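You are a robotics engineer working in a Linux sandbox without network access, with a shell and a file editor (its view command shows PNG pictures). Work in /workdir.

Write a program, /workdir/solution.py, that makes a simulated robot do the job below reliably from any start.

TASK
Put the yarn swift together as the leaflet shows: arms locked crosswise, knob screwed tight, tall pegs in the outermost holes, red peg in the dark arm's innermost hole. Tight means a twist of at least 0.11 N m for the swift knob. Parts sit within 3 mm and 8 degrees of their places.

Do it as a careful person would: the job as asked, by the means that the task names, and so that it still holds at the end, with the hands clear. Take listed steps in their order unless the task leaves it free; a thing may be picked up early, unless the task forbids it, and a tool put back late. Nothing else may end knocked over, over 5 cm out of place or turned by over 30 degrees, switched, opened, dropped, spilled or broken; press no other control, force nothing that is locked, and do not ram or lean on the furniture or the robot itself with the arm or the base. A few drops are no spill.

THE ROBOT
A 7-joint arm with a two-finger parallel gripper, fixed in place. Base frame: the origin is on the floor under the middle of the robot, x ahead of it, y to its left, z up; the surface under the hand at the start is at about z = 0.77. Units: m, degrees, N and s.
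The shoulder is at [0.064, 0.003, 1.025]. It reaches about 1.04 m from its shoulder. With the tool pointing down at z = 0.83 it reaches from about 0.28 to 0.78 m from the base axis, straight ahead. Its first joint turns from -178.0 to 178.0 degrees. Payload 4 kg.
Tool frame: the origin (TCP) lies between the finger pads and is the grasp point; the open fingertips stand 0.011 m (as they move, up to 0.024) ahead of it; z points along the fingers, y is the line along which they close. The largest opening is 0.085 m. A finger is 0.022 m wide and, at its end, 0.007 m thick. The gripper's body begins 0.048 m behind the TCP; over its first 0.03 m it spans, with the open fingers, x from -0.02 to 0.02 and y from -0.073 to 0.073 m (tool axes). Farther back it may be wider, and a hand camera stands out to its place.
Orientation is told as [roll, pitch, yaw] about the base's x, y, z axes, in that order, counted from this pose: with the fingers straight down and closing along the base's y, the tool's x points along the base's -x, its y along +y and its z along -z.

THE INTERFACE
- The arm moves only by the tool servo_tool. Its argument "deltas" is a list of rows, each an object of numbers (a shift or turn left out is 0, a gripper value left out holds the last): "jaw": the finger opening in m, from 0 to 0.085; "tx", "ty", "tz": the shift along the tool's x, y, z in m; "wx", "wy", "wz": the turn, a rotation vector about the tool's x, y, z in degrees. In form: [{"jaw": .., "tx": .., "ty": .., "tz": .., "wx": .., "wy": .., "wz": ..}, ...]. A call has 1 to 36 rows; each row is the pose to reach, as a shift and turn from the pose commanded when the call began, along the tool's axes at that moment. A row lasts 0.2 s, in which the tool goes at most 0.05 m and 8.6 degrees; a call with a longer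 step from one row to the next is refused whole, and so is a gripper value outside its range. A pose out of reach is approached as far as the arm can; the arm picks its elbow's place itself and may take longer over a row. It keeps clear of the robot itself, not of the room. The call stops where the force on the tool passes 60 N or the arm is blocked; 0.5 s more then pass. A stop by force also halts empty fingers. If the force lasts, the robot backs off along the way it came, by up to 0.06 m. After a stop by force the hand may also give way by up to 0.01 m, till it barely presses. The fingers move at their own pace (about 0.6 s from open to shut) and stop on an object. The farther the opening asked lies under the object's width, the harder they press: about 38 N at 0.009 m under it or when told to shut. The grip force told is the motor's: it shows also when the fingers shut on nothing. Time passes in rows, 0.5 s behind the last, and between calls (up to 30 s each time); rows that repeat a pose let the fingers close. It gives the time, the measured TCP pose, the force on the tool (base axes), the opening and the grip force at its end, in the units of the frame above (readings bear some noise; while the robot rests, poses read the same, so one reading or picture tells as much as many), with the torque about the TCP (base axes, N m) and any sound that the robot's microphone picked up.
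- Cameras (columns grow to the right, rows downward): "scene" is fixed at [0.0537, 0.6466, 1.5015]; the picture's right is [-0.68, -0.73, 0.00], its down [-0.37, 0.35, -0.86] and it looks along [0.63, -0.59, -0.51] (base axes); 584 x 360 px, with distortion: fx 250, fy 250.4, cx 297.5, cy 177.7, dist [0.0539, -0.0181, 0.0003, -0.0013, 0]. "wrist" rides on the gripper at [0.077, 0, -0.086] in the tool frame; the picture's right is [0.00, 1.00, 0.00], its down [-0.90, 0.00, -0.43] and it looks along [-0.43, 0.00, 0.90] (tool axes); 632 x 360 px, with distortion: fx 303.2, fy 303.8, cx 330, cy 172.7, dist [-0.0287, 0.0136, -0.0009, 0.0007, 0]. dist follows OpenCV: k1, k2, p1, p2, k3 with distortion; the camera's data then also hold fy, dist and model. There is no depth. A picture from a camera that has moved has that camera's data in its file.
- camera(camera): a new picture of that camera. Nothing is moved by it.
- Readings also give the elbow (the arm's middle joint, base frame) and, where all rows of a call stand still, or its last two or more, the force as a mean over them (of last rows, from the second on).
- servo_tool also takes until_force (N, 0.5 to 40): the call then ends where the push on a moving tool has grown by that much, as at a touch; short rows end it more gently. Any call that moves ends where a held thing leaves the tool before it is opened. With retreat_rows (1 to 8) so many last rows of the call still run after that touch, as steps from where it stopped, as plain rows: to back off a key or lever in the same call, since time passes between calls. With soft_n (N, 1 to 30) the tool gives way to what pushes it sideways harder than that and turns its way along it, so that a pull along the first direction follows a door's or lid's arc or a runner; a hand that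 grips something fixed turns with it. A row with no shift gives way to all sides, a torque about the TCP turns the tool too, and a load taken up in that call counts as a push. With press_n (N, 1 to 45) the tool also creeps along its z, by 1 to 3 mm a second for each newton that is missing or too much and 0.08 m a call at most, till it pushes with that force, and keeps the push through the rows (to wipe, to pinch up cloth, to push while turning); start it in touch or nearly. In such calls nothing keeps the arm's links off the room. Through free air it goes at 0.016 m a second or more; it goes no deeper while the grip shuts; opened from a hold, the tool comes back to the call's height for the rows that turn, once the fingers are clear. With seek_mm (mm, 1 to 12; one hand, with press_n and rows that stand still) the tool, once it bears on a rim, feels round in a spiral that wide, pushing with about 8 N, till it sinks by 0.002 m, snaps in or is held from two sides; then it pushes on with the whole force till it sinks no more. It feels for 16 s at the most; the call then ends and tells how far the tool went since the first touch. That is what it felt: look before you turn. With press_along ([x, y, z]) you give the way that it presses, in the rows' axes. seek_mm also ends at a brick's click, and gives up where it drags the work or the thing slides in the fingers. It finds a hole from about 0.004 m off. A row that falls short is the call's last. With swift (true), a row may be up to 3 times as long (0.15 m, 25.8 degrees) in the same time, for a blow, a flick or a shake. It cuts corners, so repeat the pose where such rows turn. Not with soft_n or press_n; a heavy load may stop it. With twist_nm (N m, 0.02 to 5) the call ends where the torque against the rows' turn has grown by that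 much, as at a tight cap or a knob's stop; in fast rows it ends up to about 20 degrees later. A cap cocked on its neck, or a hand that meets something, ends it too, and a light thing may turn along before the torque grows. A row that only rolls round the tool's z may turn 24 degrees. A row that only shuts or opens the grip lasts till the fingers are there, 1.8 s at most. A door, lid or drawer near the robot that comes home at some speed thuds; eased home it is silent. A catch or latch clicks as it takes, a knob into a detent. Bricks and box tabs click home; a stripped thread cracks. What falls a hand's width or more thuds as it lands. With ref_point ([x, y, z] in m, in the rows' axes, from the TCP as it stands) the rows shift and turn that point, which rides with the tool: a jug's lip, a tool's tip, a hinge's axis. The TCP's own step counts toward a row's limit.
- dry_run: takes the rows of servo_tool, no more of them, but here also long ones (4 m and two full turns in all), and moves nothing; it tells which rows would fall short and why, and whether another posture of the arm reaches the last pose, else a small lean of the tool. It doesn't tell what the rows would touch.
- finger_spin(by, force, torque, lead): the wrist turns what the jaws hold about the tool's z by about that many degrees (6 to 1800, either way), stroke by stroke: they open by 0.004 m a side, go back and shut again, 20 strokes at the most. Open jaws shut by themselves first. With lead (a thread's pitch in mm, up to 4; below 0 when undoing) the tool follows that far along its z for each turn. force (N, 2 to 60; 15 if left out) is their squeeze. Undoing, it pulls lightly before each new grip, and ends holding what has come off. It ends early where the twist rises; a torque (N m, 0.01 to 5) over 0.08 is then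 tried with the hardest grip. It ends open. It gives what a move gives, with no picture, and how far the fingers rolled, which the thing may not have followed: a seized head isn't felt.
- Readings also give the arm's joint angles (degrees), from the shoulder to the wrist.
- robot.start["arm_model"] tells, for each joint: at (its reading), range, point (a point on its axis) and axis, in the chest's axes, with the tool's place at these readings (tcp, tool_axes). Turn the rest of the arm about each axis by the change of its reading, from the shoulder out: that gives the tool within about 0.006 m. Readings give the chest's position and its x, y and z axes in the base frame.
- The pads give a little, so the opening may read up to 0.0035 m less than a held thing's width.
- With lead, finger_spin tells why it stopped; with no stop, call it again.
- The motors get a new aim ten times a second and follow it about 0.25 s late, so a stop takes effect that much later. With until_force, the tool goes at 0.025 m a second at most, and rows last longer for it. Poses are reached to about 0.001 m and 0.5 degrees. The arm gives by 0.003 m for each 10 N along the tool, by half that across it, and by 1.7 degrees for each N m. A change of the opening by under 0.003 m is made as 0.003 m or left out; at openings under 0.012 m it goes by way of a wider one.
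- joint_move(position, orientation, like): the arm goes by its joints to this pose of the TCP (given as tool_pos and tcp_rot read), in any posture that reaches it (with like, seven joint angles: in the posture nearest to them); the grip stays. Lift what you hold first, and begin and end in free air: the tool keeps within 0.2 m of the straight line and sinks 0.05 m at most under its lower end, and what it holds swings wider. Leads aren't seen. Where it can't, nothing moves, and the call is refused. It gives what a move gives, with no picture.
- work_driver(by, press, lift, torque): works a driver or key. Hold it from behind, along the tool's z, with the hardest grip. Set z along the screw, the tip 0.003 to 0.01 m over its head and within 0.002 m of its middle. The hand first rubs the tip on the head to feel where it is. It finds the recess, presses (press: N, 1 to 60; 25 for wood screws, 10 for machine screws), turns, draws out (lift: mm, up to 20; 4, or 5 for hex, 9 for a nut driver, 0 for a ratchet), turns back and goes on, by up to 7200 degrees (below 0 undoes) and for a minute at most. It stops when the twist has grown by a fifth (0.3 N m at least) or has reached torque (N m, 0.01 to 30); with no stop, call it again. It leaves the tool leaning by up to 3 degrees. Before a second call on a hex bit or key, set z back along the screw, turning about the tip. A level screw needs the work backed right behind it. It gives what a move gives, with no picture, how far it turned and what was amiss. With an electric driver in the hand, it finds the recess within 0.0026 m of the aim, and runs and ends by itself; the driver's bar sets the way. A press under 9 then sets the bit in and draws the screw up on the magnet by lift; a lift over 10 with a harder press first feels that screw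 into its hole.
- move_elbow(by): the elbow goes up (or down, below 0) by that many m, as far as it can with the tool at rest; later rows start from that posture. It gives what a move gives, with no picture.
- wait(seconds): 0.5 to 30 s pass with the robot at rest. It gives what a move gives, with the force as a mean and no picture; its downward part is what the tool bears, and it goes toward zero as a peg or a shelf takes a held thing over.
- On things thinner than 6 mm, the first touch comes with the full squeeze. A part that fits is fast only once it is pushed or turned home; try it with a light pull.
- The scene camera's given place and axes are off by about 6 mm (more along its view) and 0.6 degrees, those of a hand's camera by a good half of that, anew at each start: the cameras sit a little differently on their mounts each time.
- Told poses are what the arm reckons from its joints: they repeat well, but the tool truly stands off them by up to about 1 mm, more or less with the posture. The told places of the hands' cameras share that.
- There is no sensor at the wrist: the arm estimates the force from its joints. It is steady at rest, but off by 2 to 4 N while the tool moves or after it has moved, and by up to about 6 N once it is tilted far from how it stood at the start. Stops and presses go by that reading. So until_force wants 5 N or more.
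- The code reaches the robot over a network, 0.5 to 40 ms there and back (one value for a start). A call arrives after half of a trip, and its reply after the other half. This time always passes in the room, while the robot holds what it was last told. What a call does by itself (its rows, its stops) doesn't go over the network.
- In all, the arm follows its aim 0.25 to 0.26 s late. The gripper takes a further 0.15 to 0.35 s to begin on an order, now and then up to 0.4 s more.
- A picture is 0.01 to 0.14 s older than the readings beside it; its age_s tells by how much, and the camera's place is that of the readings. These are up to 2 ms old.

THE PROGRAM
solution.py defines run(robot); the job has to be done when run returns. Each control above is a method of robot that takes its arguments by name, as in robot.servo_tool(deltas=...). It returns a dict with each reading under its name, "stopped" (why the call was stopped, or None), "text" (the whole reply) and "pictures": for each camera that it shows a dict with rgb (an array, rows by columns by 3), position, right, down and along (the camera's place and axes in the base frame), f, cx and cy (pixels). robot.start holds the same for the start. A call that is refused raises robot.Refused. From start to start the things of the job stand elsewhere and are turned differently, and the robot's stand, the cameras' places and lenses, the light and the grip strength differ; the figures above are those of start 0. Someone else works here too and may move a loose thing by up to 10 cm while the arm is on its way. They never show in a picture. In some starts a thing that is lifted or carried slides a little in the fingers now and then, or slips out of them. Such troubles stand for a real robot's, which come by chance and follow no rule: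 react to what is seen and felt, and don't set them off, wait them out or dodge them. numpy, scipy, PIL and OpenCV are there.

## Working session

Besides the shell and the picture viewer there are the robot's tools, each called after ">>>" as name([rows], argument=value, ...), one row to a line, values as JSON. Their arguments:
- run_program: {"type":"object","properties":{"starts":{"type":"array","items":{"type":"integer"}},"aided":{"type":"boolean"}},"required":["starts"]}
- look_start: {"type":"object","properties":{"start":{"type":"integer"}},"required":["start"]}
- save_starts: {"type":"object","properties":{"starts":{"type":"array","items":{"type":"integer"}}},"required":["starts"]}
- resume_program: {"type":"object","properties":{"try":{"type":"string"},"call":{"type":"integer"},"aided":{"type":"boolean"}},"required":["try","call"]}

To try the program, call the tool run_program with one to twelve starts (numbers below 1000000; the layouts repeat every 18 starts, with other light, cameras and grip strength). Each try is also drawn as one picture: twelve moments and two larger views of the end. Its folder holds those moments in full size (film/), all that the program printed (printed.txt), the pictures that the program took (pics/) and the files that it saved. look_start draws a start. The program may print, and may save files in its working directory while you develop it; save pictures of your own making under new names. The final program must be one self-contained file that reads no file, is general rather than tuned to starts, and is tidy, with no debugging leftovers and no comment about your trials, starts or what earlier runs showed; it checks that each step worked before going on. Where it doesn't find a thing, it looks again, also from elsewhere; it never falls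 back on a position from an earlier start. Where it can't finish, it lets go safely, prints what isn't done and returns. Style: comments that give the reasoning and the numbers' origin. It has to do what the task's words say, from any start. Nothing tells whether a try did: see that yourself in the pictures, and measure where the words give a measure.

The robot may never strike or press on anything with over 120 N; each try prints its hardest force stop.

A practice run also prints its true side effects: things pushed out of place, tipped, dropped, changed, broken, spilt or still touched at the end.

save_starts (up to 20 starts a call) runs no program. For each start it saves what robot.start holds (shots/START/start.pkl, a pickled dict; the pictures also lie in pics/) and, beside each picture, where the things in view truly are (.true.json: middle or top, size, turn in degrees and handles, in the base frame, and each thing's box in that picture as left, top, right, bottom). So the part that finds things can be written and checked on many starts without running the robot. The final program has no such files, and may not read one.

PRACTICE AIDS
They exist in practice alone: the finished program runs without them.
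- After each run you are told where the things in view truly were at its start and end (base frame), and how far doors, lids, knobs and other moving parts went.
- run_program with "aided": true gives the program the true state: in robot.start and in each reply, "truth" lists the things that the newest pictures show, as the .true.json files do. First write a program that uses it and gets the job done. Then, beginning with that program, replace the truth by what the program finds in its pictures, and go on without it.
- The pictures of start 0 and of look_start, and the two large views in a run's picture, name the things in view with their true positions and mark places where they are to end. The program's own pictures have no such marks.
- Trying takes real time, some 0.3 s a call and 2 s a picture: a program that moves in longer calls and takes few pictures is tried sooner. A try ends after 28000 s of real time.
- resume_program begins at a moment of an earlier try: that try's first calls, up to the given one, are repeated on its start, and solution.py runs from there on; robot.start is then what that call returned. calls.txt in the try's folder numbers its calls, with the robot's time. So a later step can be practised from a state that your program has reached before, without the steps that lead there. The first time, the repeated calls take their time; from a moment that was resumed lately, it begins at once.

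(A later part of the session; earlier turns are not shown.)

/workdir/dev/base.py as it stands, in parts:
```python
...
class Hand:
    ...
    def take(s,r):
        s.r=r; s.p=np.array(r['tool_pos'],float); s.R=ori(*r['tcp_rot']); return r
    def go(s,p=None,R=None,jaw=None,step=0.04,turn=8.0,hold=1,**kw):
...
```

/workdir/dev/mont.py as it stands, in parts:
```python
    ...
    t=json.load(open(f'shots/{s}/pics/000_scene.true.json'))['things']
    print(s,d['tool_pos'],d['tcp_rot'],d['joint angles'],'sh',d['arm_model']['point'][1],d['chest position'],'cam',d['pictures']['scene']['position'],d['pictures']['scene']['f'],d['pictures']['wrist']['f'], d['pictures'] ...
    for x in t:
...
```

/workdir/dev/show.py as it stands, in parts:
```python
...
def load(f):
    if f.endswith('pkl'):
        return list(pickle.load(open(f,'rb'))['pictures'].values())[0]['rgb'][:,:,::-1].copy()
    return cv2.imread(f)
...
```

>>> run_program(starts=[0])

```text
start 0: the program ran to its end; ended at 112 s after 92 calls; force stops 0; side effects: none; picture: runs/005_start0/film.png
truly, at the start (base frame, m): swift foot middle [0.438, -0.022, 0.823], turned -76.0 degrees; brass bearing disc middle [0.521, 0.398, 0.802], turned -85.0 degrees; light swift arm middle [0.672, -0.38, 0.799], turned -1.0 degrees; dark swift arm middle [0.674, -0.314, 0.799], turned -1.0 degrees; white collar middle [0.528, 0.31, 0.801], turned -85.0 degrees; tall swift peg middle [0.376, 0.417, 0.842], turned -85.0 degrees; tall swift peg middle [0.38, 0.368, 0.842], turned -85.0 degrees; tall swift peg middle [0.384, 0.318, 0.842], turned -85.0 degrees; tall swift peg middle [0.388, 0.268, 0.842], turned -85.0 degrees; short red peg middle [0.445, 0.408, 0.812], turned -85.0 degrees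; swift knob middle [0.452, 0.328, 0.811], turned -85.0 degrees; yarn swift leaflet middle [0.839, -0.001, 0.903], turned -99.0 degrees; peg board middle [0.47, 0.35, 0.783], turned -85.0 degrees
truly, at the end (base frame, m): swift foot middle [0.438, -0.022, 0.823], turned -76.0 degrees; brass bearing disc middle [0.521, 0.398, 0.802], turned -85.0 degrees; light swift arm middle [0.672, -0.38, 0.799], turned -1.0 degrees; dark swift arm middle [0.674, -0.314, 0.799], turned -1.0 degrees; white collar middle [0.528, 0.31, 0.801], turned -85.0 degrees; tall swift peg middle [0.376, 0.417, 0.842], turned -85.0 degrees; tall swift peg middle [0.38, 0.368, 0.842], turned -85.0 degrees; tall swift peg middle [0.384, 0.318, 0.842], turned -85.0 degrees; tall swift peg middle [0.388, 0.268, 0.842], turned -85.0 degrees; short red peg middle [0.445, 0.408, 0.812], turned -85.0 degrees; swift knob middle [0.452, 0.328, 0.811], turned -85.0 degrees; peg board middle [0.47, 0.35, 0.783], turned -85.0 degrees; checked napkin middle [0.769, 0.366, 0.807], its own corners [[0.85, 0.271, 0.783], [0.695, 0.405, 0.775], [0.808, 0.447, 0.775], [0.83, 0.423, 0.775]], 23% lying open; linen tray middle [0.79, 0.365, 0.781], turned -90.0 degrees
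[-0.1, -0.24, 0.09] 0.0851 []
cal09 [-0.2  0.3 -0.4] [-0.3, -0.1, 29.8] [0.8, 1.2, 1.2] [-0.29, 0.04, 0.02] 0.0851 []
cal09 [0.3 0.1 0.3] [0.2, 0.0, 30.3] [0.8, 1.4, 0.6] [-0.27, 0.09, 0.1] 0.0851 []
cal09 [0.2 0.1 0.3] [0.2, 0.0, 29.8] [0.7, 1.1, 0.7] [-0.22, 0.01, 0.04] 0.0851 []
cal09 [ 0.4 -0.1  0.1] [-0.3, -0.1, 29.8] [0.6, 1.7, 0.6] [-0.35, 0.07, -0.01] 0.0851 []
  wait [ 0.4 -0.1  0. ] [-0.3, -0.1, 29.8] [0.6, 1.6, 0.6]
cal10 [-0.1 -0.2  0.1] [0.0, 0.0, 179.8] [0.3, 1.1, -1.4] [-0.18, 0.12, 0.2] 0.0851 []
cal11 [0.2 0.  0. ] [-0.5, 0.2, -89.6] [-0.5, 0.2, 1.4] [0.01, -0.17, -0.1] 0.0851 []
cal12 [-0.5 -0.1 -0.3] [0.1, -0.3, -30.1] [-1.4, 1.0, 0.4] [-0.08, -0.14, 0.1] 0.0851 []
cal12 [-0.4  0.  -0.1] [0.1, -0.3, -30.2] [-1.4, 1.0, 0.4] [-0.07, -0.13, 0.09] 0.0851 []
cal12 [0.4 0.5 0.1] [-0.3, 0.3, -30.2] [-2.2, 0.6, 0.5] [-0.12, -0.33, 0.18] 0.0851 []
cal12 [-0.4  0.   0. ] [0.2, 0.2, -29.7] [-2.1, -0.2, -0.2] [-0.02, -0.35, 0.13] 0.0851 []
  wait [-0.5  0.   0. ] [0.2, 0.2, -29.7] [-2.2, -0.2, -0.2]
cal13 [ 0.4  0.5 -0.2] [-0.1, 0.1, -179.9] [0.1, 1.2, 0.9] [-0.22, 0.02, 0.19] 0.0851 []
jaw70 [-0.3 -0.3 -0.2] [-0.1, 0.1, -179.9] [0.3, 1.4, 1.3] [-0.18, 0.04, 0.17] 0.0699 []
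jaw50 [ 0.3  0.6 -0.3] [-0.1, 0.1, -179.9] [0.5, 1.3, 0.8] [-0.2, 0.05, 0.1] 0.05 []
jaw30 [ 0.2  0.3 -0.1] [-0.1, 0.1, 179.6] [0.9, 2.0, 0.5] [-0.29, 0.09, 0.07] 0.03 []
jaw15 [0.4 0.1 0. ] [-0.1, 0.1, -179.9] [0.7, 1.7, 0.6] [-0.23, 0.0, 0.13] 0.0152 []
jaw00 [0.4 0.2 0. ] [-0.1, 0.1, -179.9] [0.7, 1.7, 0.6] [-0.23, 0.0, 0.14] 0.0 []
jaw85 [-0.4 -0.4  0. ] [0.3, -0.2, -179.9] [0.8, 1.6, 0.3] [-0.4, 0.01, 0.12] 0.0851 []
side0 [-0.7  0.3  0.1] [0.0, -39.8, -180.0] [-0.9, 0.4, -0.9] [-0.09, -0.15, 0.22] 0.0851 []
side1 [ 0.3 -0.1  0.6] [0.0, -0.2, -179.9] [-1.2, 0.8, -0.9] [-0.2, -0.16, 0.06] 0.0851 []
up [1.3 0.7 0.3] [0.0, 0.2, -180.0] [-2.7, -0.1, -0.9] [0.07, -0.41, 0.0] 0.0851 []
brd0 [ 0.  -1.5 -0.7] [0.0, 0.1, 180.0] [0.0, 1.3, 1.3] [-0.27, 0.03, 0.07] 0.0851 []
brd1 [-0.2  0.4 -0.4] [0.1, 0.0, 119.7] [1.9, 1.3, 0.9] [-0.16, 0.28, 0.02] 0.0851 []
brd2 [0.1 0.3 0.8] [-0.1, -0.2, 60.1] [0.5, 1.0, 0.1] [-0.14, 0.06, 0.08] 0.0851 []
brd3 [ 0.4 -0.3 -0.2] [0.1, -0.1, 119.9] [-0.6, 1.1, -1.2] [-0.16, -0.13, 0.05] 0.0851 []
brd4 [0.3 0.2 0.1] [0.2, -0.1, 179.9] [-1.1, 2.3, 1.9] [-0.3, -0.16, 0.12] 0.0851 []
brd5 [-0.6  0.5 -0.7] [0.0, -0.1, -119.7] [0.8, 1.9, 0.8] [-0.29, 0.12, 0.0] 0.0851 []
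brd6 [ 0.1 -0.9  0.4] [0.2, 0.1, -60.2] [-0.8, -0.2, 0.9] [0.09, -0.08, 0.08] 0.0851 []
```

```bash
cd /workdir; cat runs/005_start0/printed.txt
```

```text
cal00 [ 0.2 -0.5 -0.1] [-0.2, 0.1, 179.9] [-0.2, 1.0, 0.7] [-0.17, -0.12, 0.06] 0.0851 []
cal00 [ 0.1  1.  -0.1] [0.1, 0.5, -179.5] [-0.7, 0.9, 1.0] [-0.17, -0.14, 0.01] 0.0851 []
cal00 [ 0.3 -0.4 -0.2] [0.1, -0.2, 179.9] [-1.1, 1.2, 0.5] [-0.3, -0.09, 0.03] 0.0851 []
cal00 [-0.4  0.2  0. ] [0.1, -0.2, 180.0] [-1.0, 1.5, 0.0] [-0.34, -0.21, 0.03] 0.0851 []
  wait [-0.4  0.2  0. ] [0.1, -0.2, 179.9] [-1.0, 1.4, 0.0]
cal01 [-0.4 -0.2  0. ] [-0.3, -0.1, 89.8] [0.5, 0.3, 1.7] [-0.28, 0.12, 0.14] 0.0851 []
cal02 [ 0.6 -0.9 -0.2] [0.4, 0.1, 30.1] [1.6, 1.5, 0.0] [-0.22, 0.1, 0.06] 0.0851 []
cal03 [-0.4  0.  -0.1] [0.0, -0.1, -179.9] [-0.4, 1.6, 0.6] [-0.19, -0.19, 0.05] 0.0851 []
cal03 [0.4 1.  0. ] [0.1, -0.1, -179.9] [-1.1, 1.0, -0.1] [-0.14, -0.29, 0.07] 0.0851 []
cal03 [-0.5 -0.6 -0.1] [-0.3, 0.2, 179.6] [-0.5, 1.5, 0.3] [-0.18, -0.09, 0.07] 0.0851 []
cal03 [ 0.2 -0.1  0. ] [0.0, -0.1, -179.9] [-0.3, 0.4, 1.1] [-0.11, -0.02, 0.1] 0.0851 []
  wait [ 0.2 -0.1  0.1] [0.0, -0.1, -179.9] [-0.2, 0.4, 1.1]
cal04 [0.3 0.6 0.8] [0.3, -0.4, -90.1] [0.9, 0.9, 0.5] [-0.14, 0.18, 0.07] 0.0851 []
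cal05 [ 0.2 -0.5 -0.5] [0.2, 0.3, -29.7] [-1.4, 0.2, -0.4] [-0.08, -0.35, 0.07] 0.0851 []
cal06 [0.2 0.5 0. ] [0.2, 0.0, 179.9] [1.2, 0.7, -1.0] [-0.09, 0.09, 0.07] 0.0851 []
cal06 [-0.2 -0.3  0.4] [0.2, 0.0, 180.0] [1.2, 0.8, -0.7] [-0.19, 0.14, 0.02] 0.0851 []
cal06 [0. 0. 0.] [-0.3, 0.1, -179.9] [0.8, 0.2, -0.9] [-0.06, 0.11, 0.06] 0.0851 []
cal06 [0.  0.  0.1] [-0.3, 0.1, -179.9] [0.8, 0.2, -0.8] [-0.05, 0.11, 0.06] 0.0851 []
  wait [0.  0.  0.1] [-0.3, 0.1, -179.9] [0.8, 0.2, -0.8]
cal07 [-0.5 -0.6 -0.6] [0.1, -0.3, -179.9] [1.4, 1.7, 0.6] [-0.32, 0.16, 0.1] 0.0851 []
cal08 [ 0.  -0.3  0.6] [0.0, 0.0, 89.9] [-1.2, 0.3, 1.0] [-0.1, -0.24, 0.09] 0.0851 []
cal09 [-0.2  0.3 -0.4] [-0.3, -0.1, 29.8] [0.8, 1.2, 1.2] [-0.29, 0.04, 0.02] 0.0851 []
cal09 [0.3 0.1 0.3] [0.2, 0.0, 30.3] [0.8, 1.4, 0.6] [-0.27, 0.09, 0.1] 0.0851 []
cal09 [0.2 0.1 0.3] [0.2, 0.0, 29.8] [0.7, 1.1, 0.7] [-0.22, 0.01, 0.04] 0.0851 []
cal09 [ 0.4 -0.1  0.1] [-0.3, -0.1, 29.8] [0.6, 1.7, 0.6] [-0.35, 0.07, -0.01] 0.0851 []
  wait [ 0.4 -0.1  0. ] [-0.3, -0.1, 29.8] [0.6, 1.6, 0.6]
cal10 [-0.1 -0.2  0.1] [0.0, 0.0, 179.8] [0.3, 1.1, -1.4] [-0.18, 0.12, 0.2] 0.0851 []
cal11 [0.2 0.  0. ] [-0.5, 0.2, -89.6] [-0.5, 0.2, 1.4] [0.01, -0.17, -0.1] 0.0851 []
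cal12 [-0.5 -0.1 -0.3] [0.1, -0.3, -30.1] [-1.4, 1.0, 0.4] [-0.08, -0.14, 0.1] 0.0851 []
cal12 [-0.4  0.  -0.1] [0.1, -0.3, -30.2] [-1.4, 1.0, 0.4] [-0.07, -0.13, 0.09] 0.0851 []
cal12 [0.4 0.5 0.1] [-0.3, 0.3, -30.2] [-2.2, 0.6, 0.5] [-0.12, -0.33, 0.18] 0.0851 []
cal12 [-0.4  0.   0. ] [0.2, 0.2, -29.7] [-2.1, -0.2, -0.2] [-0.02, -0.35, 0.13] 0.0851 []
  wait [-0.5  0.   0. ] [0.2, 0.2, -29.7] [-2.2, -0.2, -0.2]
cal13 [ 0.4  0.5 -0.2] [-0.1, 0.1, -179.9] [0.1, 1.2, 0.9] [-0.22, 0.02, 0.19] 0.0851 []
jaw70 [-0.3 -0.3 -0.2] [-0.1, 0.1, -179.9] [0.3, 1.4, 1.3] [-0.18, 0.04, 0.17] 0.0699 []
jaw50 [ 0.3  0.6 -0.3] [-0.1, 0.1, -179.9] [0.5, 1.3, 0.8] [-0.2, 0.05, 0.1] 0.05 []
jaw30 [ 0.2  0.3 -0.1] [-0.1, 0.1, 179.6] [0.9, 2.0, 0.5] [-0.29, 0.09, 0.07] 0.03 []
jaw15 [0.4 0.1 0. ] [-0.1, 0.1, -179.9] [0.7, 1.7, 0.6] [-0.23, 0.0, 0.13] 0.0152 []
jaw00 [0.4 0.2 0. ] [-0.1, 0.1, -179.9] [0.7, 1.7, 0.6] [-0.23, 0.0, 0.14] 0.0 []
jaw85 [-0.4 -0.4  0. ] [0.3, -0.2, -179.9] [0.8, 1.6, 0.3] [-0.4, 0.01, 0.12] 0.0851 []
side0 [-0.7  0.3  0.1] [0.0, -39.8, -180.0] [-0.9, 0.4, -0.9] [-0.09, -0.15, 0.22] 0.0851 []
side1 [ 0.3 -0.1  0.6] [0.0, -0.2, -179.9] [-1.2, 0.8, -0.9] [-0.2, -0.16, 0.06] 0.0851 []
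up [1.3 0.7 0.3] [0.0, 0.2, -180.0] [-2.7, -0.1, -0.9] [0.07, -0.41, 0.0] 0.0851 []
brd0 [ 0.  -1.5 -0.7] [0.0, 0.1, 180.0] [0.0, 1.3, 1.3] [-0.27, 0.03, 0.07] 0.0851 []
brd1 [-0.2  0.4 -0.4] [0.1, 0.0, 119.7] [1.9, 1.3, 0.9] [-0.16, 0.28, 0.02] 0.0851 []
brd2 [0.1 0.3 0.8] [-0.1, -0.2, 60.1] [0.5, 1.0, 0.1] [-0.14, 0.06, 0.08] 0.0851 []
brd3 [ 0.4 -0.3 -0.2] [0.1, -0.1, 119.9] [-0.6, 1.1, -1.2] [-0.16, -0.13, 0.05] 0.0851 []
brd4 [0.3 0.2 0.1] [0.2, -0.1, 179.9] [-1.1, 2.3, 1.9] [-0.3, -0.16, 0.12] 0.0851 []
brd5 [-0.6  0.5 -0.7] [0.0, -0.1, -119.7] [0.8, 1.9, 0.8] [-0.29, 0.12, 0.0] 0.0851 []
brd6 [ 0.1 -0.9  0.4] [0.2, 0.1, -60.2] [-0.8, -0.2, 0.9] [0.09, -0.08, 0.08] 0.0851 []
```

```bash
cd /workdir; cat > dev/vis0.py <<'E'
import numpy as np, cv2, pickle
from scipy.spatial.transform import Rotation as Rot
from scipy.optimize import least_squares
from scipy.ndimage import map_coordinates
R0=np.diag([-1.,1.,-1.])
def ori(r,p,y): return Rot.from_euler('xyz',[r,p,y],degrees=True).as_matrix()@R0
class View:
    def __init__(s,r,cam='wrist'):
        p=r['pictures'][cam]; s.r=r; s.rgb=p['rgb']
        s.img=cv2.GaussianBlur(s.rgb.astype(np.float32),(0,0),0.7)
        s.C0=np.array(p['position']); A=np.array([p['right'],p['down'],p['along']]).T
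        u,_,v=np.linalg.svd(A); s.A0=u@v
        s.K=(p['f'],p['fy'],p['cx'],p['cy']); s.d=p['dist']; s.set(np.zeros(6))
        s.p=np.array(r['tool_pos']); s.R=ori(*r['tcp_rot'])
    def set(s,c):
        s.C=s.C0+s.A0@c[:3]; s.A=s.A0@Rot.from_rotvec(c[3:6]).as_matrix()
    def proj(s,P):
        q=(np.asarray(P)-s.C)@s.A; x=q[...,0]/q[...,2]; y=q[...,1]/q[...,2]
        k1,k2,p1,p2,k3=s.d; r2=x*x+y*y; g=1+r2*(k1+r2*(k2+r2*k3))
        return np.stack([s.K[0]*(x*g+2*p1*x*y+p2*(r2+2*x*x))+s.K[2], s.K[1]*(y*g+p1*(r2+2*y*y)+2*p2*x*y)+s.K[3]],-1)
    def ray(s,uv):
        K=np.array([[s.K[0],0,s.K[2]],[0,s.K[1],s.K[3]],[0,0,1]])
        q=cv2.undistortPoints(np.array(uv,float).reshape(-1,1,2),K,np.array(s.d,float)).reshape(-1,2)
        return np.c_[q,np.ones(len(q))]@s.A.T
    def onz(s,uv,z):
        d=s.ray(uv); return s.C+d*((z-s.C[2])/d[:,2])[:,None]
    def plane(s,o,ex,ey,w,h,res):
        a,b=np.meshgrid(np.arange(-w/2,w/2,res),np.arange(-h/2,h/2,res))
        uv=s.proj(np.array(o)+a[...,None]*np.array(ex)+b[...,None]*np.array(ey)).astype(np.float32)
        return cv2.remap(s.rgb,uv[...,0],uv[...,1],cv2.INTER_CUBIC)
    def edges(s,P,T,R):
        uv=s.proj(P); t=s.proj(P+1e-4*T)-uv; t/=np.linalg.norm(t,axis=1)[:,None]+1e-12
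        n=np.c_[t[:,1],-t[:,0]]; o=np.arange(-R-1,R+1.01,0.5)
        prof=0
        for k in (-1,0,1):
            q=(uv[:,None]+n[:,None]*o[None,:,None]+k*t[:,None]).astype(np.float32)
            prof=prof+np.stack([map_coordinates(s.img[...,c],[q[...,1],q[...,0]],order=1,mode='nearest') for c in range(3)],-1)/3
        g=np.linalg.norm(prof[:,2:]-prof[:,:-2],axis=2); o=o[1:-1]
        i=1+np.argmax((g*np.exp(-0.5*(o/R)**2))[:,1:-1],1); j=np.arange(len(i))
        a,b,c=g[j,i-1],g[j,i],g[j,i+1]; ok=(b>=a)&(b>=c)&(b>3)
        off=o[i]+0.5*np.clip(0.5*(a-c)/np.minimum(a-2*b+c,-1e-6),-1,1)
        H,W=s.rgb.shape[:2]; ok&=(uv[:,0]>3)&(uv[:,0]<W-4)&(uv[:,1]>3)&(uv[:,1]<H-4)
        return uv+n*off[:,None],n,ok*np.minimum(b/15,1)
def L(f): return View(pickle.load(open(f,'rb')))
def circle(c,r,n=60):
    a=np.arange(n)*2*np.pi/n
    return np.array(c)+r*np.c_[np.cos(a),np.sin(a),0*a], np.c_[-np.sin(a),np.cos(a),0*a]
def draw(v,P,sc=3,im=None,col=(0,255,0)):
    if im is None: im=cv2.resize(v.rgb[:,:,::-1],None,fx=sc,fy=sc,interpolation=cv2.INTER_CUBIC)
    for u in v.proj(P):
        x,y=np.round((u+0.5)*sc-0.5).astype(int)
        if 0<=x<im.shape[1] and 0<=y<im.shape[0]: im[y:y+2,x:x+2]=col
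    return im
E
cat > dev/t1.py <<'E'
from vis0 import *
V=[L(f'../runs/005_start0/brd{k}.pkl') for k in range(7)]
# discs: outlines, free cal, free radius/z
def model(x):
    return [circle([x[6],x[7],0.808],x[8]),circle([x[9],x[10],0.806],x[11])]
x=np.r_[np.zeros(6),0.521,0.398,0.0245,0.528,0.31,0.0245]
for R in (8,6,4,3,2,2,1.5):
    obs=[]
    for v in V:
        v.set(x[:6]); P,T=map(np.vstack,zip(*model(x))); q,n,w=v.edges(P,T,R); obs.append((q,n,w))
    def res(x):
        P,T=map(np.vstack,zip(*model(x))); out=[]
        for v,(q,n,w) in zip(V,obs):
            v.set(x[:6]); out.append(((v.proj(P)-q)*n).sum(1)*w)
        return np.r_[np.concatenate(out),x[:3]/0.004,x[3:6]/0.006]
    s=least_squares(res,x,loss='cauchy',f_scale=R/5,x_scale=1e-3); x=s.x
    print(R,np.round(x[:3]*1000,2),np.round(np.degrees(x[3:6]),2),np.round(x[6:],4),np.median(abs(s.fun)))
np.save('cal0.npy',x[:6])
ims=[]
for v in V[:6]:
    v.set(x[:6]); ims.append(np.hstack([v.plane([x[6],x[7],0.808],[1,0,0],[0,-1,0],0.07,0.07,0.00025),v.plane([x[9],x[10],0.806],[1,0,0],[0,-1,0],0.07,0.07,0.00025)]))
cv2.imwrite('v.png',np.vstack([np.hstack(ims[:3]),np.hstack(ims[3:])])[:,:,::-1])
E
cd dev; python3 t1.py; cd ..; python3 dev/show.py runs/005_start0/{side0,cal07,cal09,jaw50,jaw30,jaw00}.pkl -s 1.4 -o dev/v2.png
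```

```text
Traceback (most recent call last):
  File "/workdir/dev/t1.py", line 2, in <module>
    V=[L(f'../runs/005_start0/brd{k}.pkl') for k in range(7)]
       ~^^^^^^^^^^^^^^^^^^^^^^^^^^^^^^^^^^
  File "/workdir/dev/vis0.py", line 44, in L
    def L(f): return View(pickle.load(open(f,'rb')))
                     ~~~~^^^^^^^^^^^^^^^^^^^^^^^^^^^
  File "/workdir/dev/vis0.py", line 14, in __init__
    s.p=np.array(r['tool_pos']); s.R=ori(*r['tcp_rot'])
                 ~^^^^^^^^^^^^
KeyError: 'tool_pos'
```

View /workdir/dev/v.png

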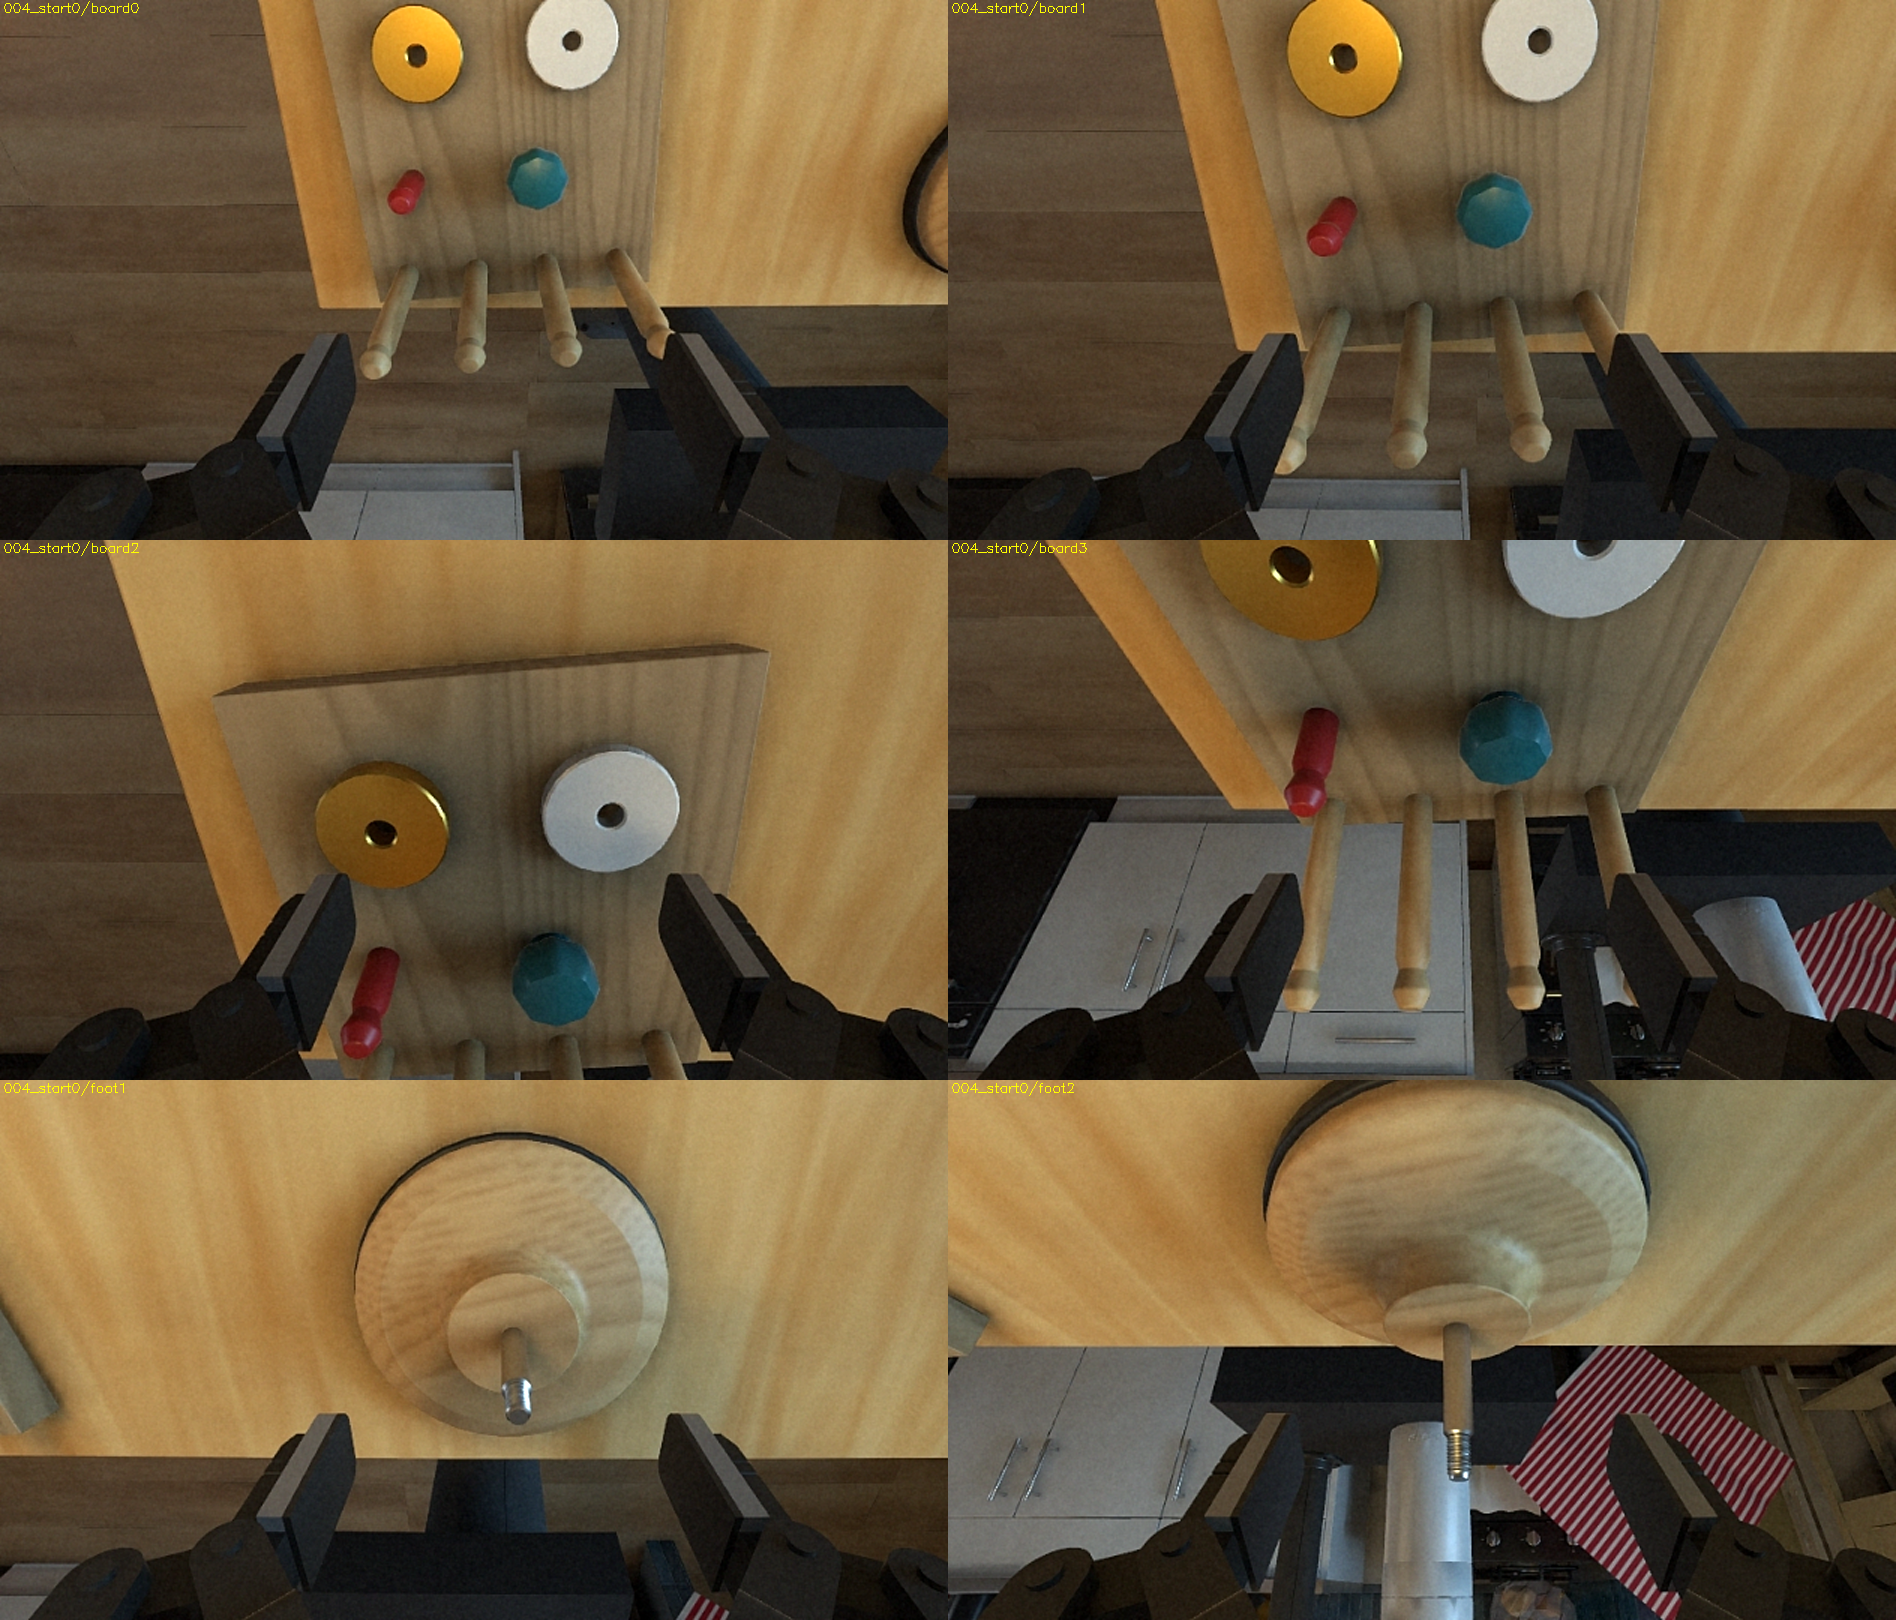

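View /workdir/dev/v2.png

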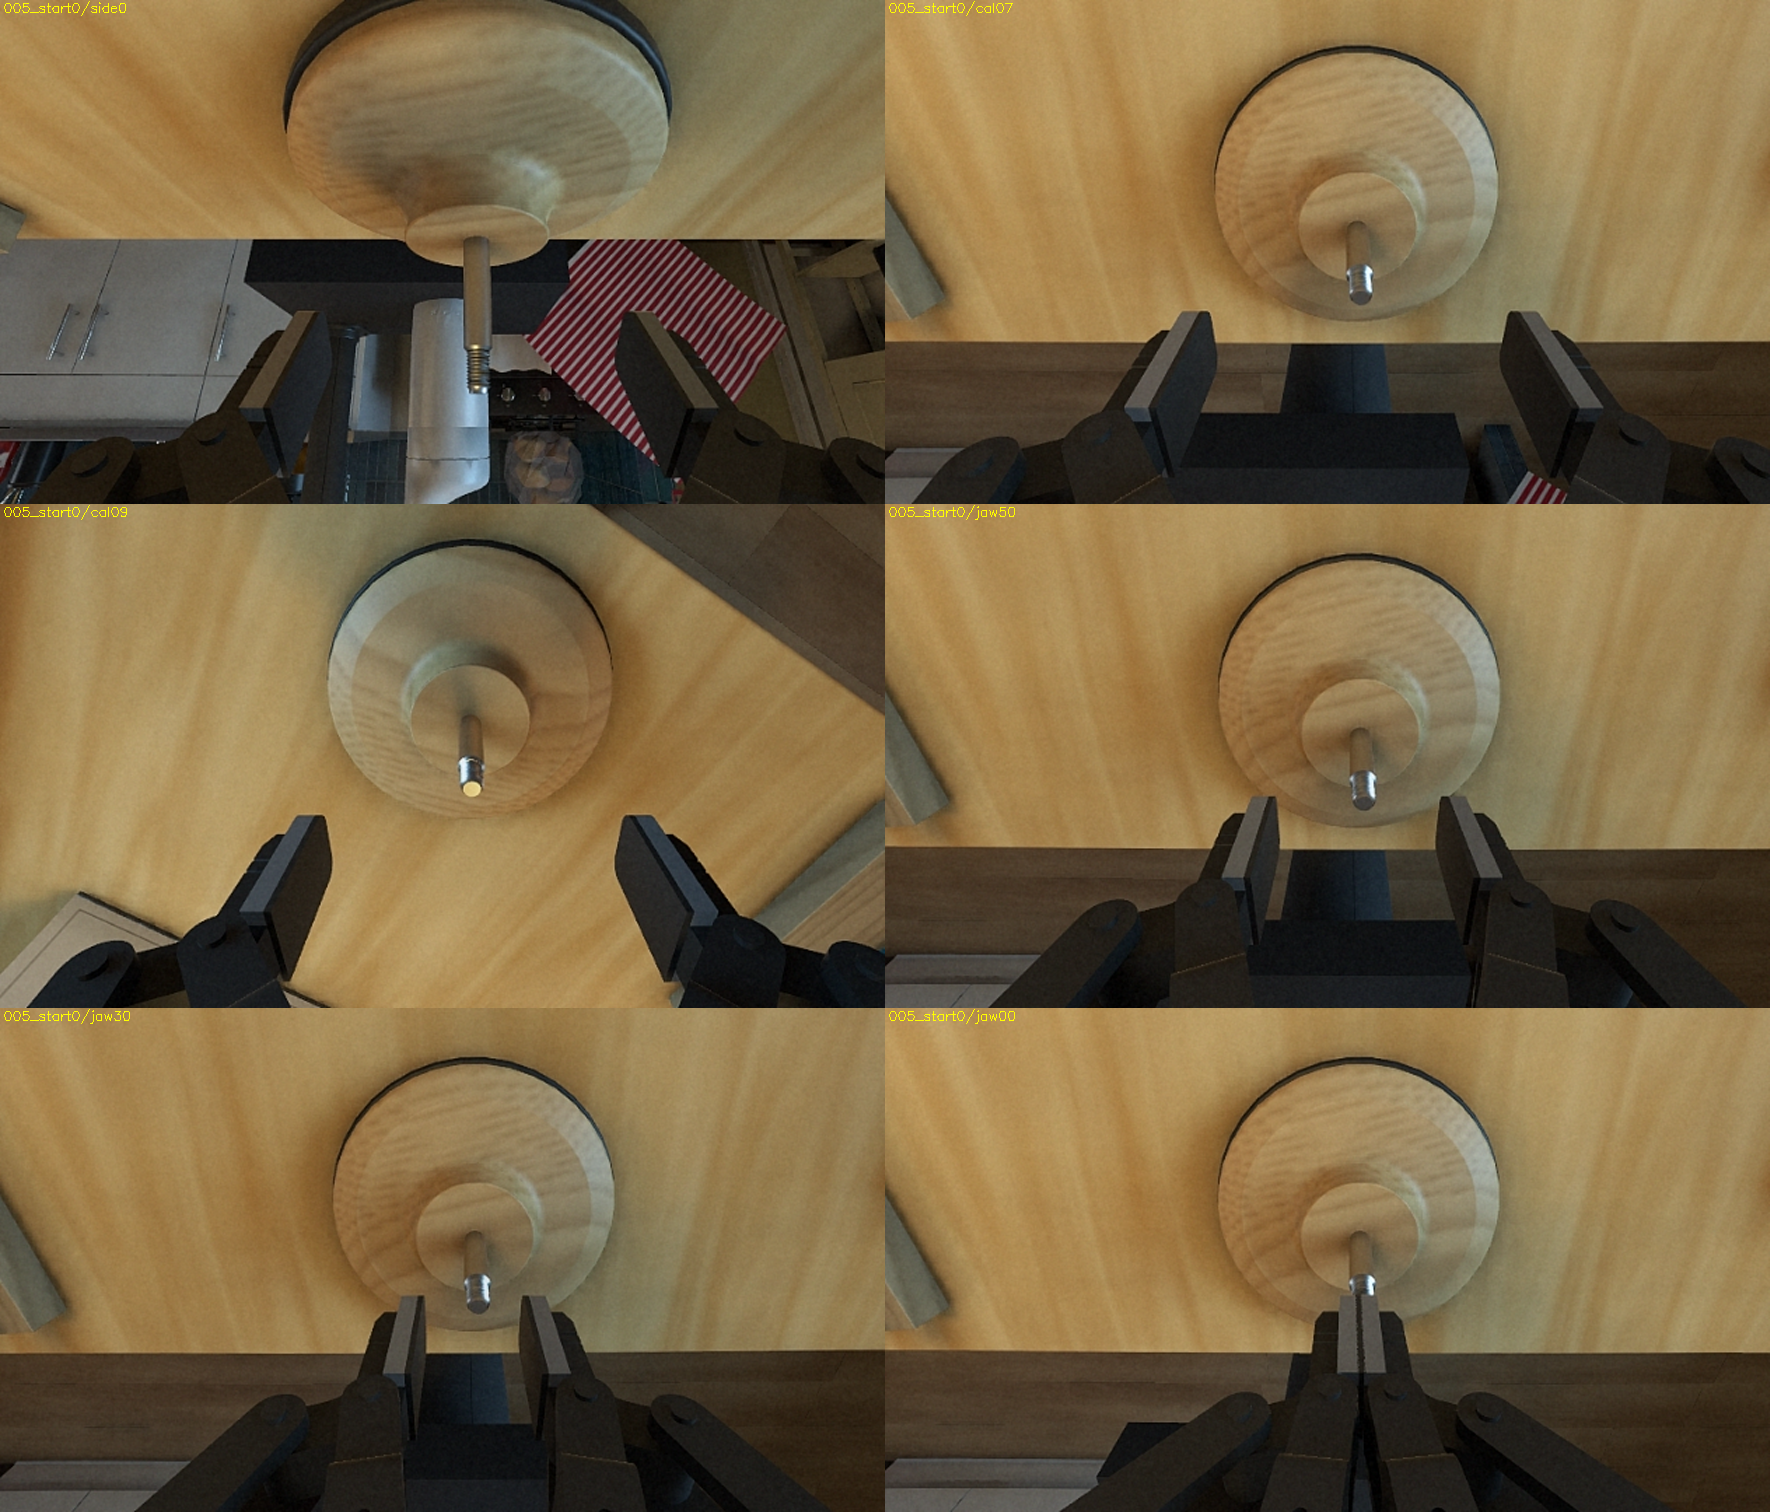

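```bash
cd /workdir/dev; sed -i "/s.p=np.array(r\['tool_pos'\])/d" vis0.py; python3 -c "
import pickle; r=pickle.load(open('../runs/005_start0/brd0.pkl','rb')); print(r.keys(), r['text'])"; rm v.png; python3 t1.py
```

```text
dict_keys(['stopped', 'text', 'taken', 'pictures']) taken
8 [-3.09  0.02 -1.96] [-0.17 -0.05  0.05] [0.5217 0.3977 0.0247 0.5287 0.3105 0.0254] 0.1969322075307257
6 [-3.02  0.38 -1.86] [-0.08 -0.06  0.04] [0.5217 0.3976 0.0248 0.5287 0.3106 0.0255] 0.1952683776822131
4 [-3.16  0.23 -1.37] [-0.1  -0.02  0.03] [0.5217 0.3976 0.0247 0.5287 0.3107 0.0255] 0.1692257349342613
3 [-3.13  0.01 -1.12] [-0.14 -0.03  0.02] [0.5216 0.3976 0.0247 0.5287 0.3107 0.0254] 0.1529434128033962
2 [-3.07 -0.2  -0.64] [-0.17 -0.04 -0.  ] [0.5215 0.3975 0.0246 0.5286 0.3108 0.0254] 0.12529470183483146
2 [-3.12 -0.1  -0.63] [-0.15 -0.03  0.  ] [0.5215 0.3975 0.0246 0.5286 0.3108 0.0254] 0.1290778346807453
1.5 [-3.16 -0.26 -0.43] [-0.18 -0.02  0.  ] [0.5215 0.3975 0.0245 0.5285 0.3108 0.0254] 0.10252013609223165
```

View /workdir/dev/v.png

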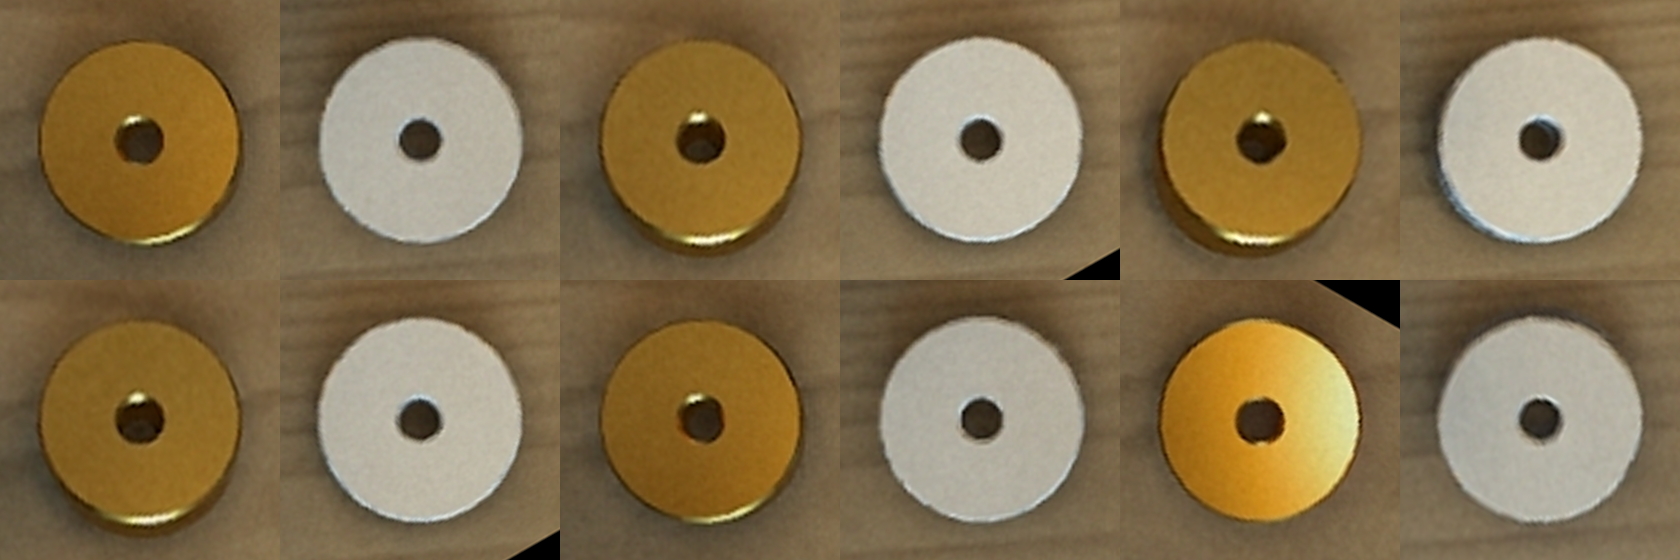

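```bash
cd /workdir/dev; cat > t2.py <<'E'
from vis0 import *
cal=np.load('cal0.npy')
def grid(im,o,w,h,res,step=0.005,lab=0.01):
    # o: coords of centre (a,b); b grows upward
    im=np.ascontiguousarray(im[:,:,::-1])
    for k in np.arange(np.ceil((o[0]-w/2)/step),(o[0]+w/2)/step):
        x=int(round((k*step-o[0]+w/2)/res)); big=abs(k*step/lab-round(k*step/lab))<1e-6
        cv2.line(im,(x,0),(x,10 if big else 5),(0,255,0),1)
        if big: cv2.putText(im,f'{k*step*1000:.0f}',(x-8,22),0,0.35,(0,255,0),1)
    for k in np.arange(np.ceil((o[1]-h/2)/step),(o[1]+h/2)/step):
        y=int(round((-k*step+o[1]+h/2)/res)); big=abs(k*step/lab-round(k*step/lab))<1e-6
        cv2.line(im,(0,y),(10 if big else 5,y),(0,255,0),1)
        if big: cv2.putText(im,f'{k*step*1000:.0f}',(12,y+4),0,0.35,(0,255,0),1)
        for kk in np.arange(np.ceil((o[0]-w/2)/step),(o[0]+w/2)/step):
            x=int(round((kk*step-o[0]+w/2)/res))
            if 0<=y<im.shape[0] and 0<=x<im.shape[1]: im[y,x]=(0,255,0)
    return im
def side(v,c,zc,w,h,res):
    d=np.r_[np.array(c)-v.C[:2],0]; d/=np.linalg.norm(d); ex=np.cross(d,[0,0,1])
    return grid(v.plane([c[0],c[1],zc],ex,[0,0,-1],w,h,res),(0,zc),w,h,res)
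if __name__=='__main__':
    V=[L(f'../runs/005_start0/cal{k:02d}.pkl') for k in range(14)]+[L('../runs/005_start0/side0.pkl'),L('../runs/004_start0/foot2.pkl')]
    def model(x): return [circle([x[0],x[1],x[2]],x[3]),circle([x[0],x[1],x[4]],x[5],120)]
    for v in V: v.set(cal)
    x=np.r_[0.438,-0.022,0.815,0.028,0.778,0.0755]
    for R in (6,4,3,2,2,1.5):
        P,T=map(np.vstack,zip(*model(x))); obs=[v.edges(P,T,R) for v in V]
        def res(x):
            P,T=map(np.vstack,zip(*model(x)))
            return np.concatenate([((v.proj(P)-q)*n).sum(1)*w for v,(q,n,w) in zip(V,obs)])
        s=least_squares(res,x,loss='cauchy',f_scale=R/5,x_scale=1e-3); x=s.x
        print(R,np.round(x,4))
    a=side(V[14],x[:2],0.825,0.17,0.12,0.0002)
    v=L('../runs/004_start0/board3.pkl'); v.set(cal)
    b=side(v,[0.3803,0.368],0.85,0.04,0.12,0.0002); c=side(v,[0.4455,0.408],0.85,0.04,0.12,0.0002); d=side(v,[0.4525,0.328],0.85,0.06,0.12,0.0002)
    cv2.imwrite('v.png',np.hstack([a,b,c,d]))
    ims=[]
    for n,y,z in (('arm3',-0.38,0.808),('arm6',-0.314,0.808),('arm5',-0.38,0.808)):
        v=L(f'../runs/004_start0/{n}.pkl'); v.set(cal); a=np.radians(-1.0)
        ims.append(grid(v.plane([0.672 if y<-0.35 else 0.674,y,z],[np.cos(a),np.sin(a),0],[np.sin(a),-np.cos(a),0],0.48,0.05,0.00025),(0,0),0.48,0.05,0.00025))
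    cv2.imwrite('v2.png',np.vstack(ims))
E
python3 t2.py
```

```text
6 [ 0.4384 -0.0217  0.8196  0.0268  0.7889  0.0729]
4 [ 0.4385 -0.0217  0.8201  0.0268  0.7898  0.0727]
3 [ 0.4385 -0.0217  0.8201  0.0268  0.7899  0.0727]
2 [ 0.4385 -0.0217  0.8202  0.0268  0.7899  0.0727]
2 [ 0.4385 -0.0217  0.8202  0.0268  0.7899  0.0727]
1.5 [ 0.4385 -0.0217  0.8202  0.0268  0.7899  0.0727]
```

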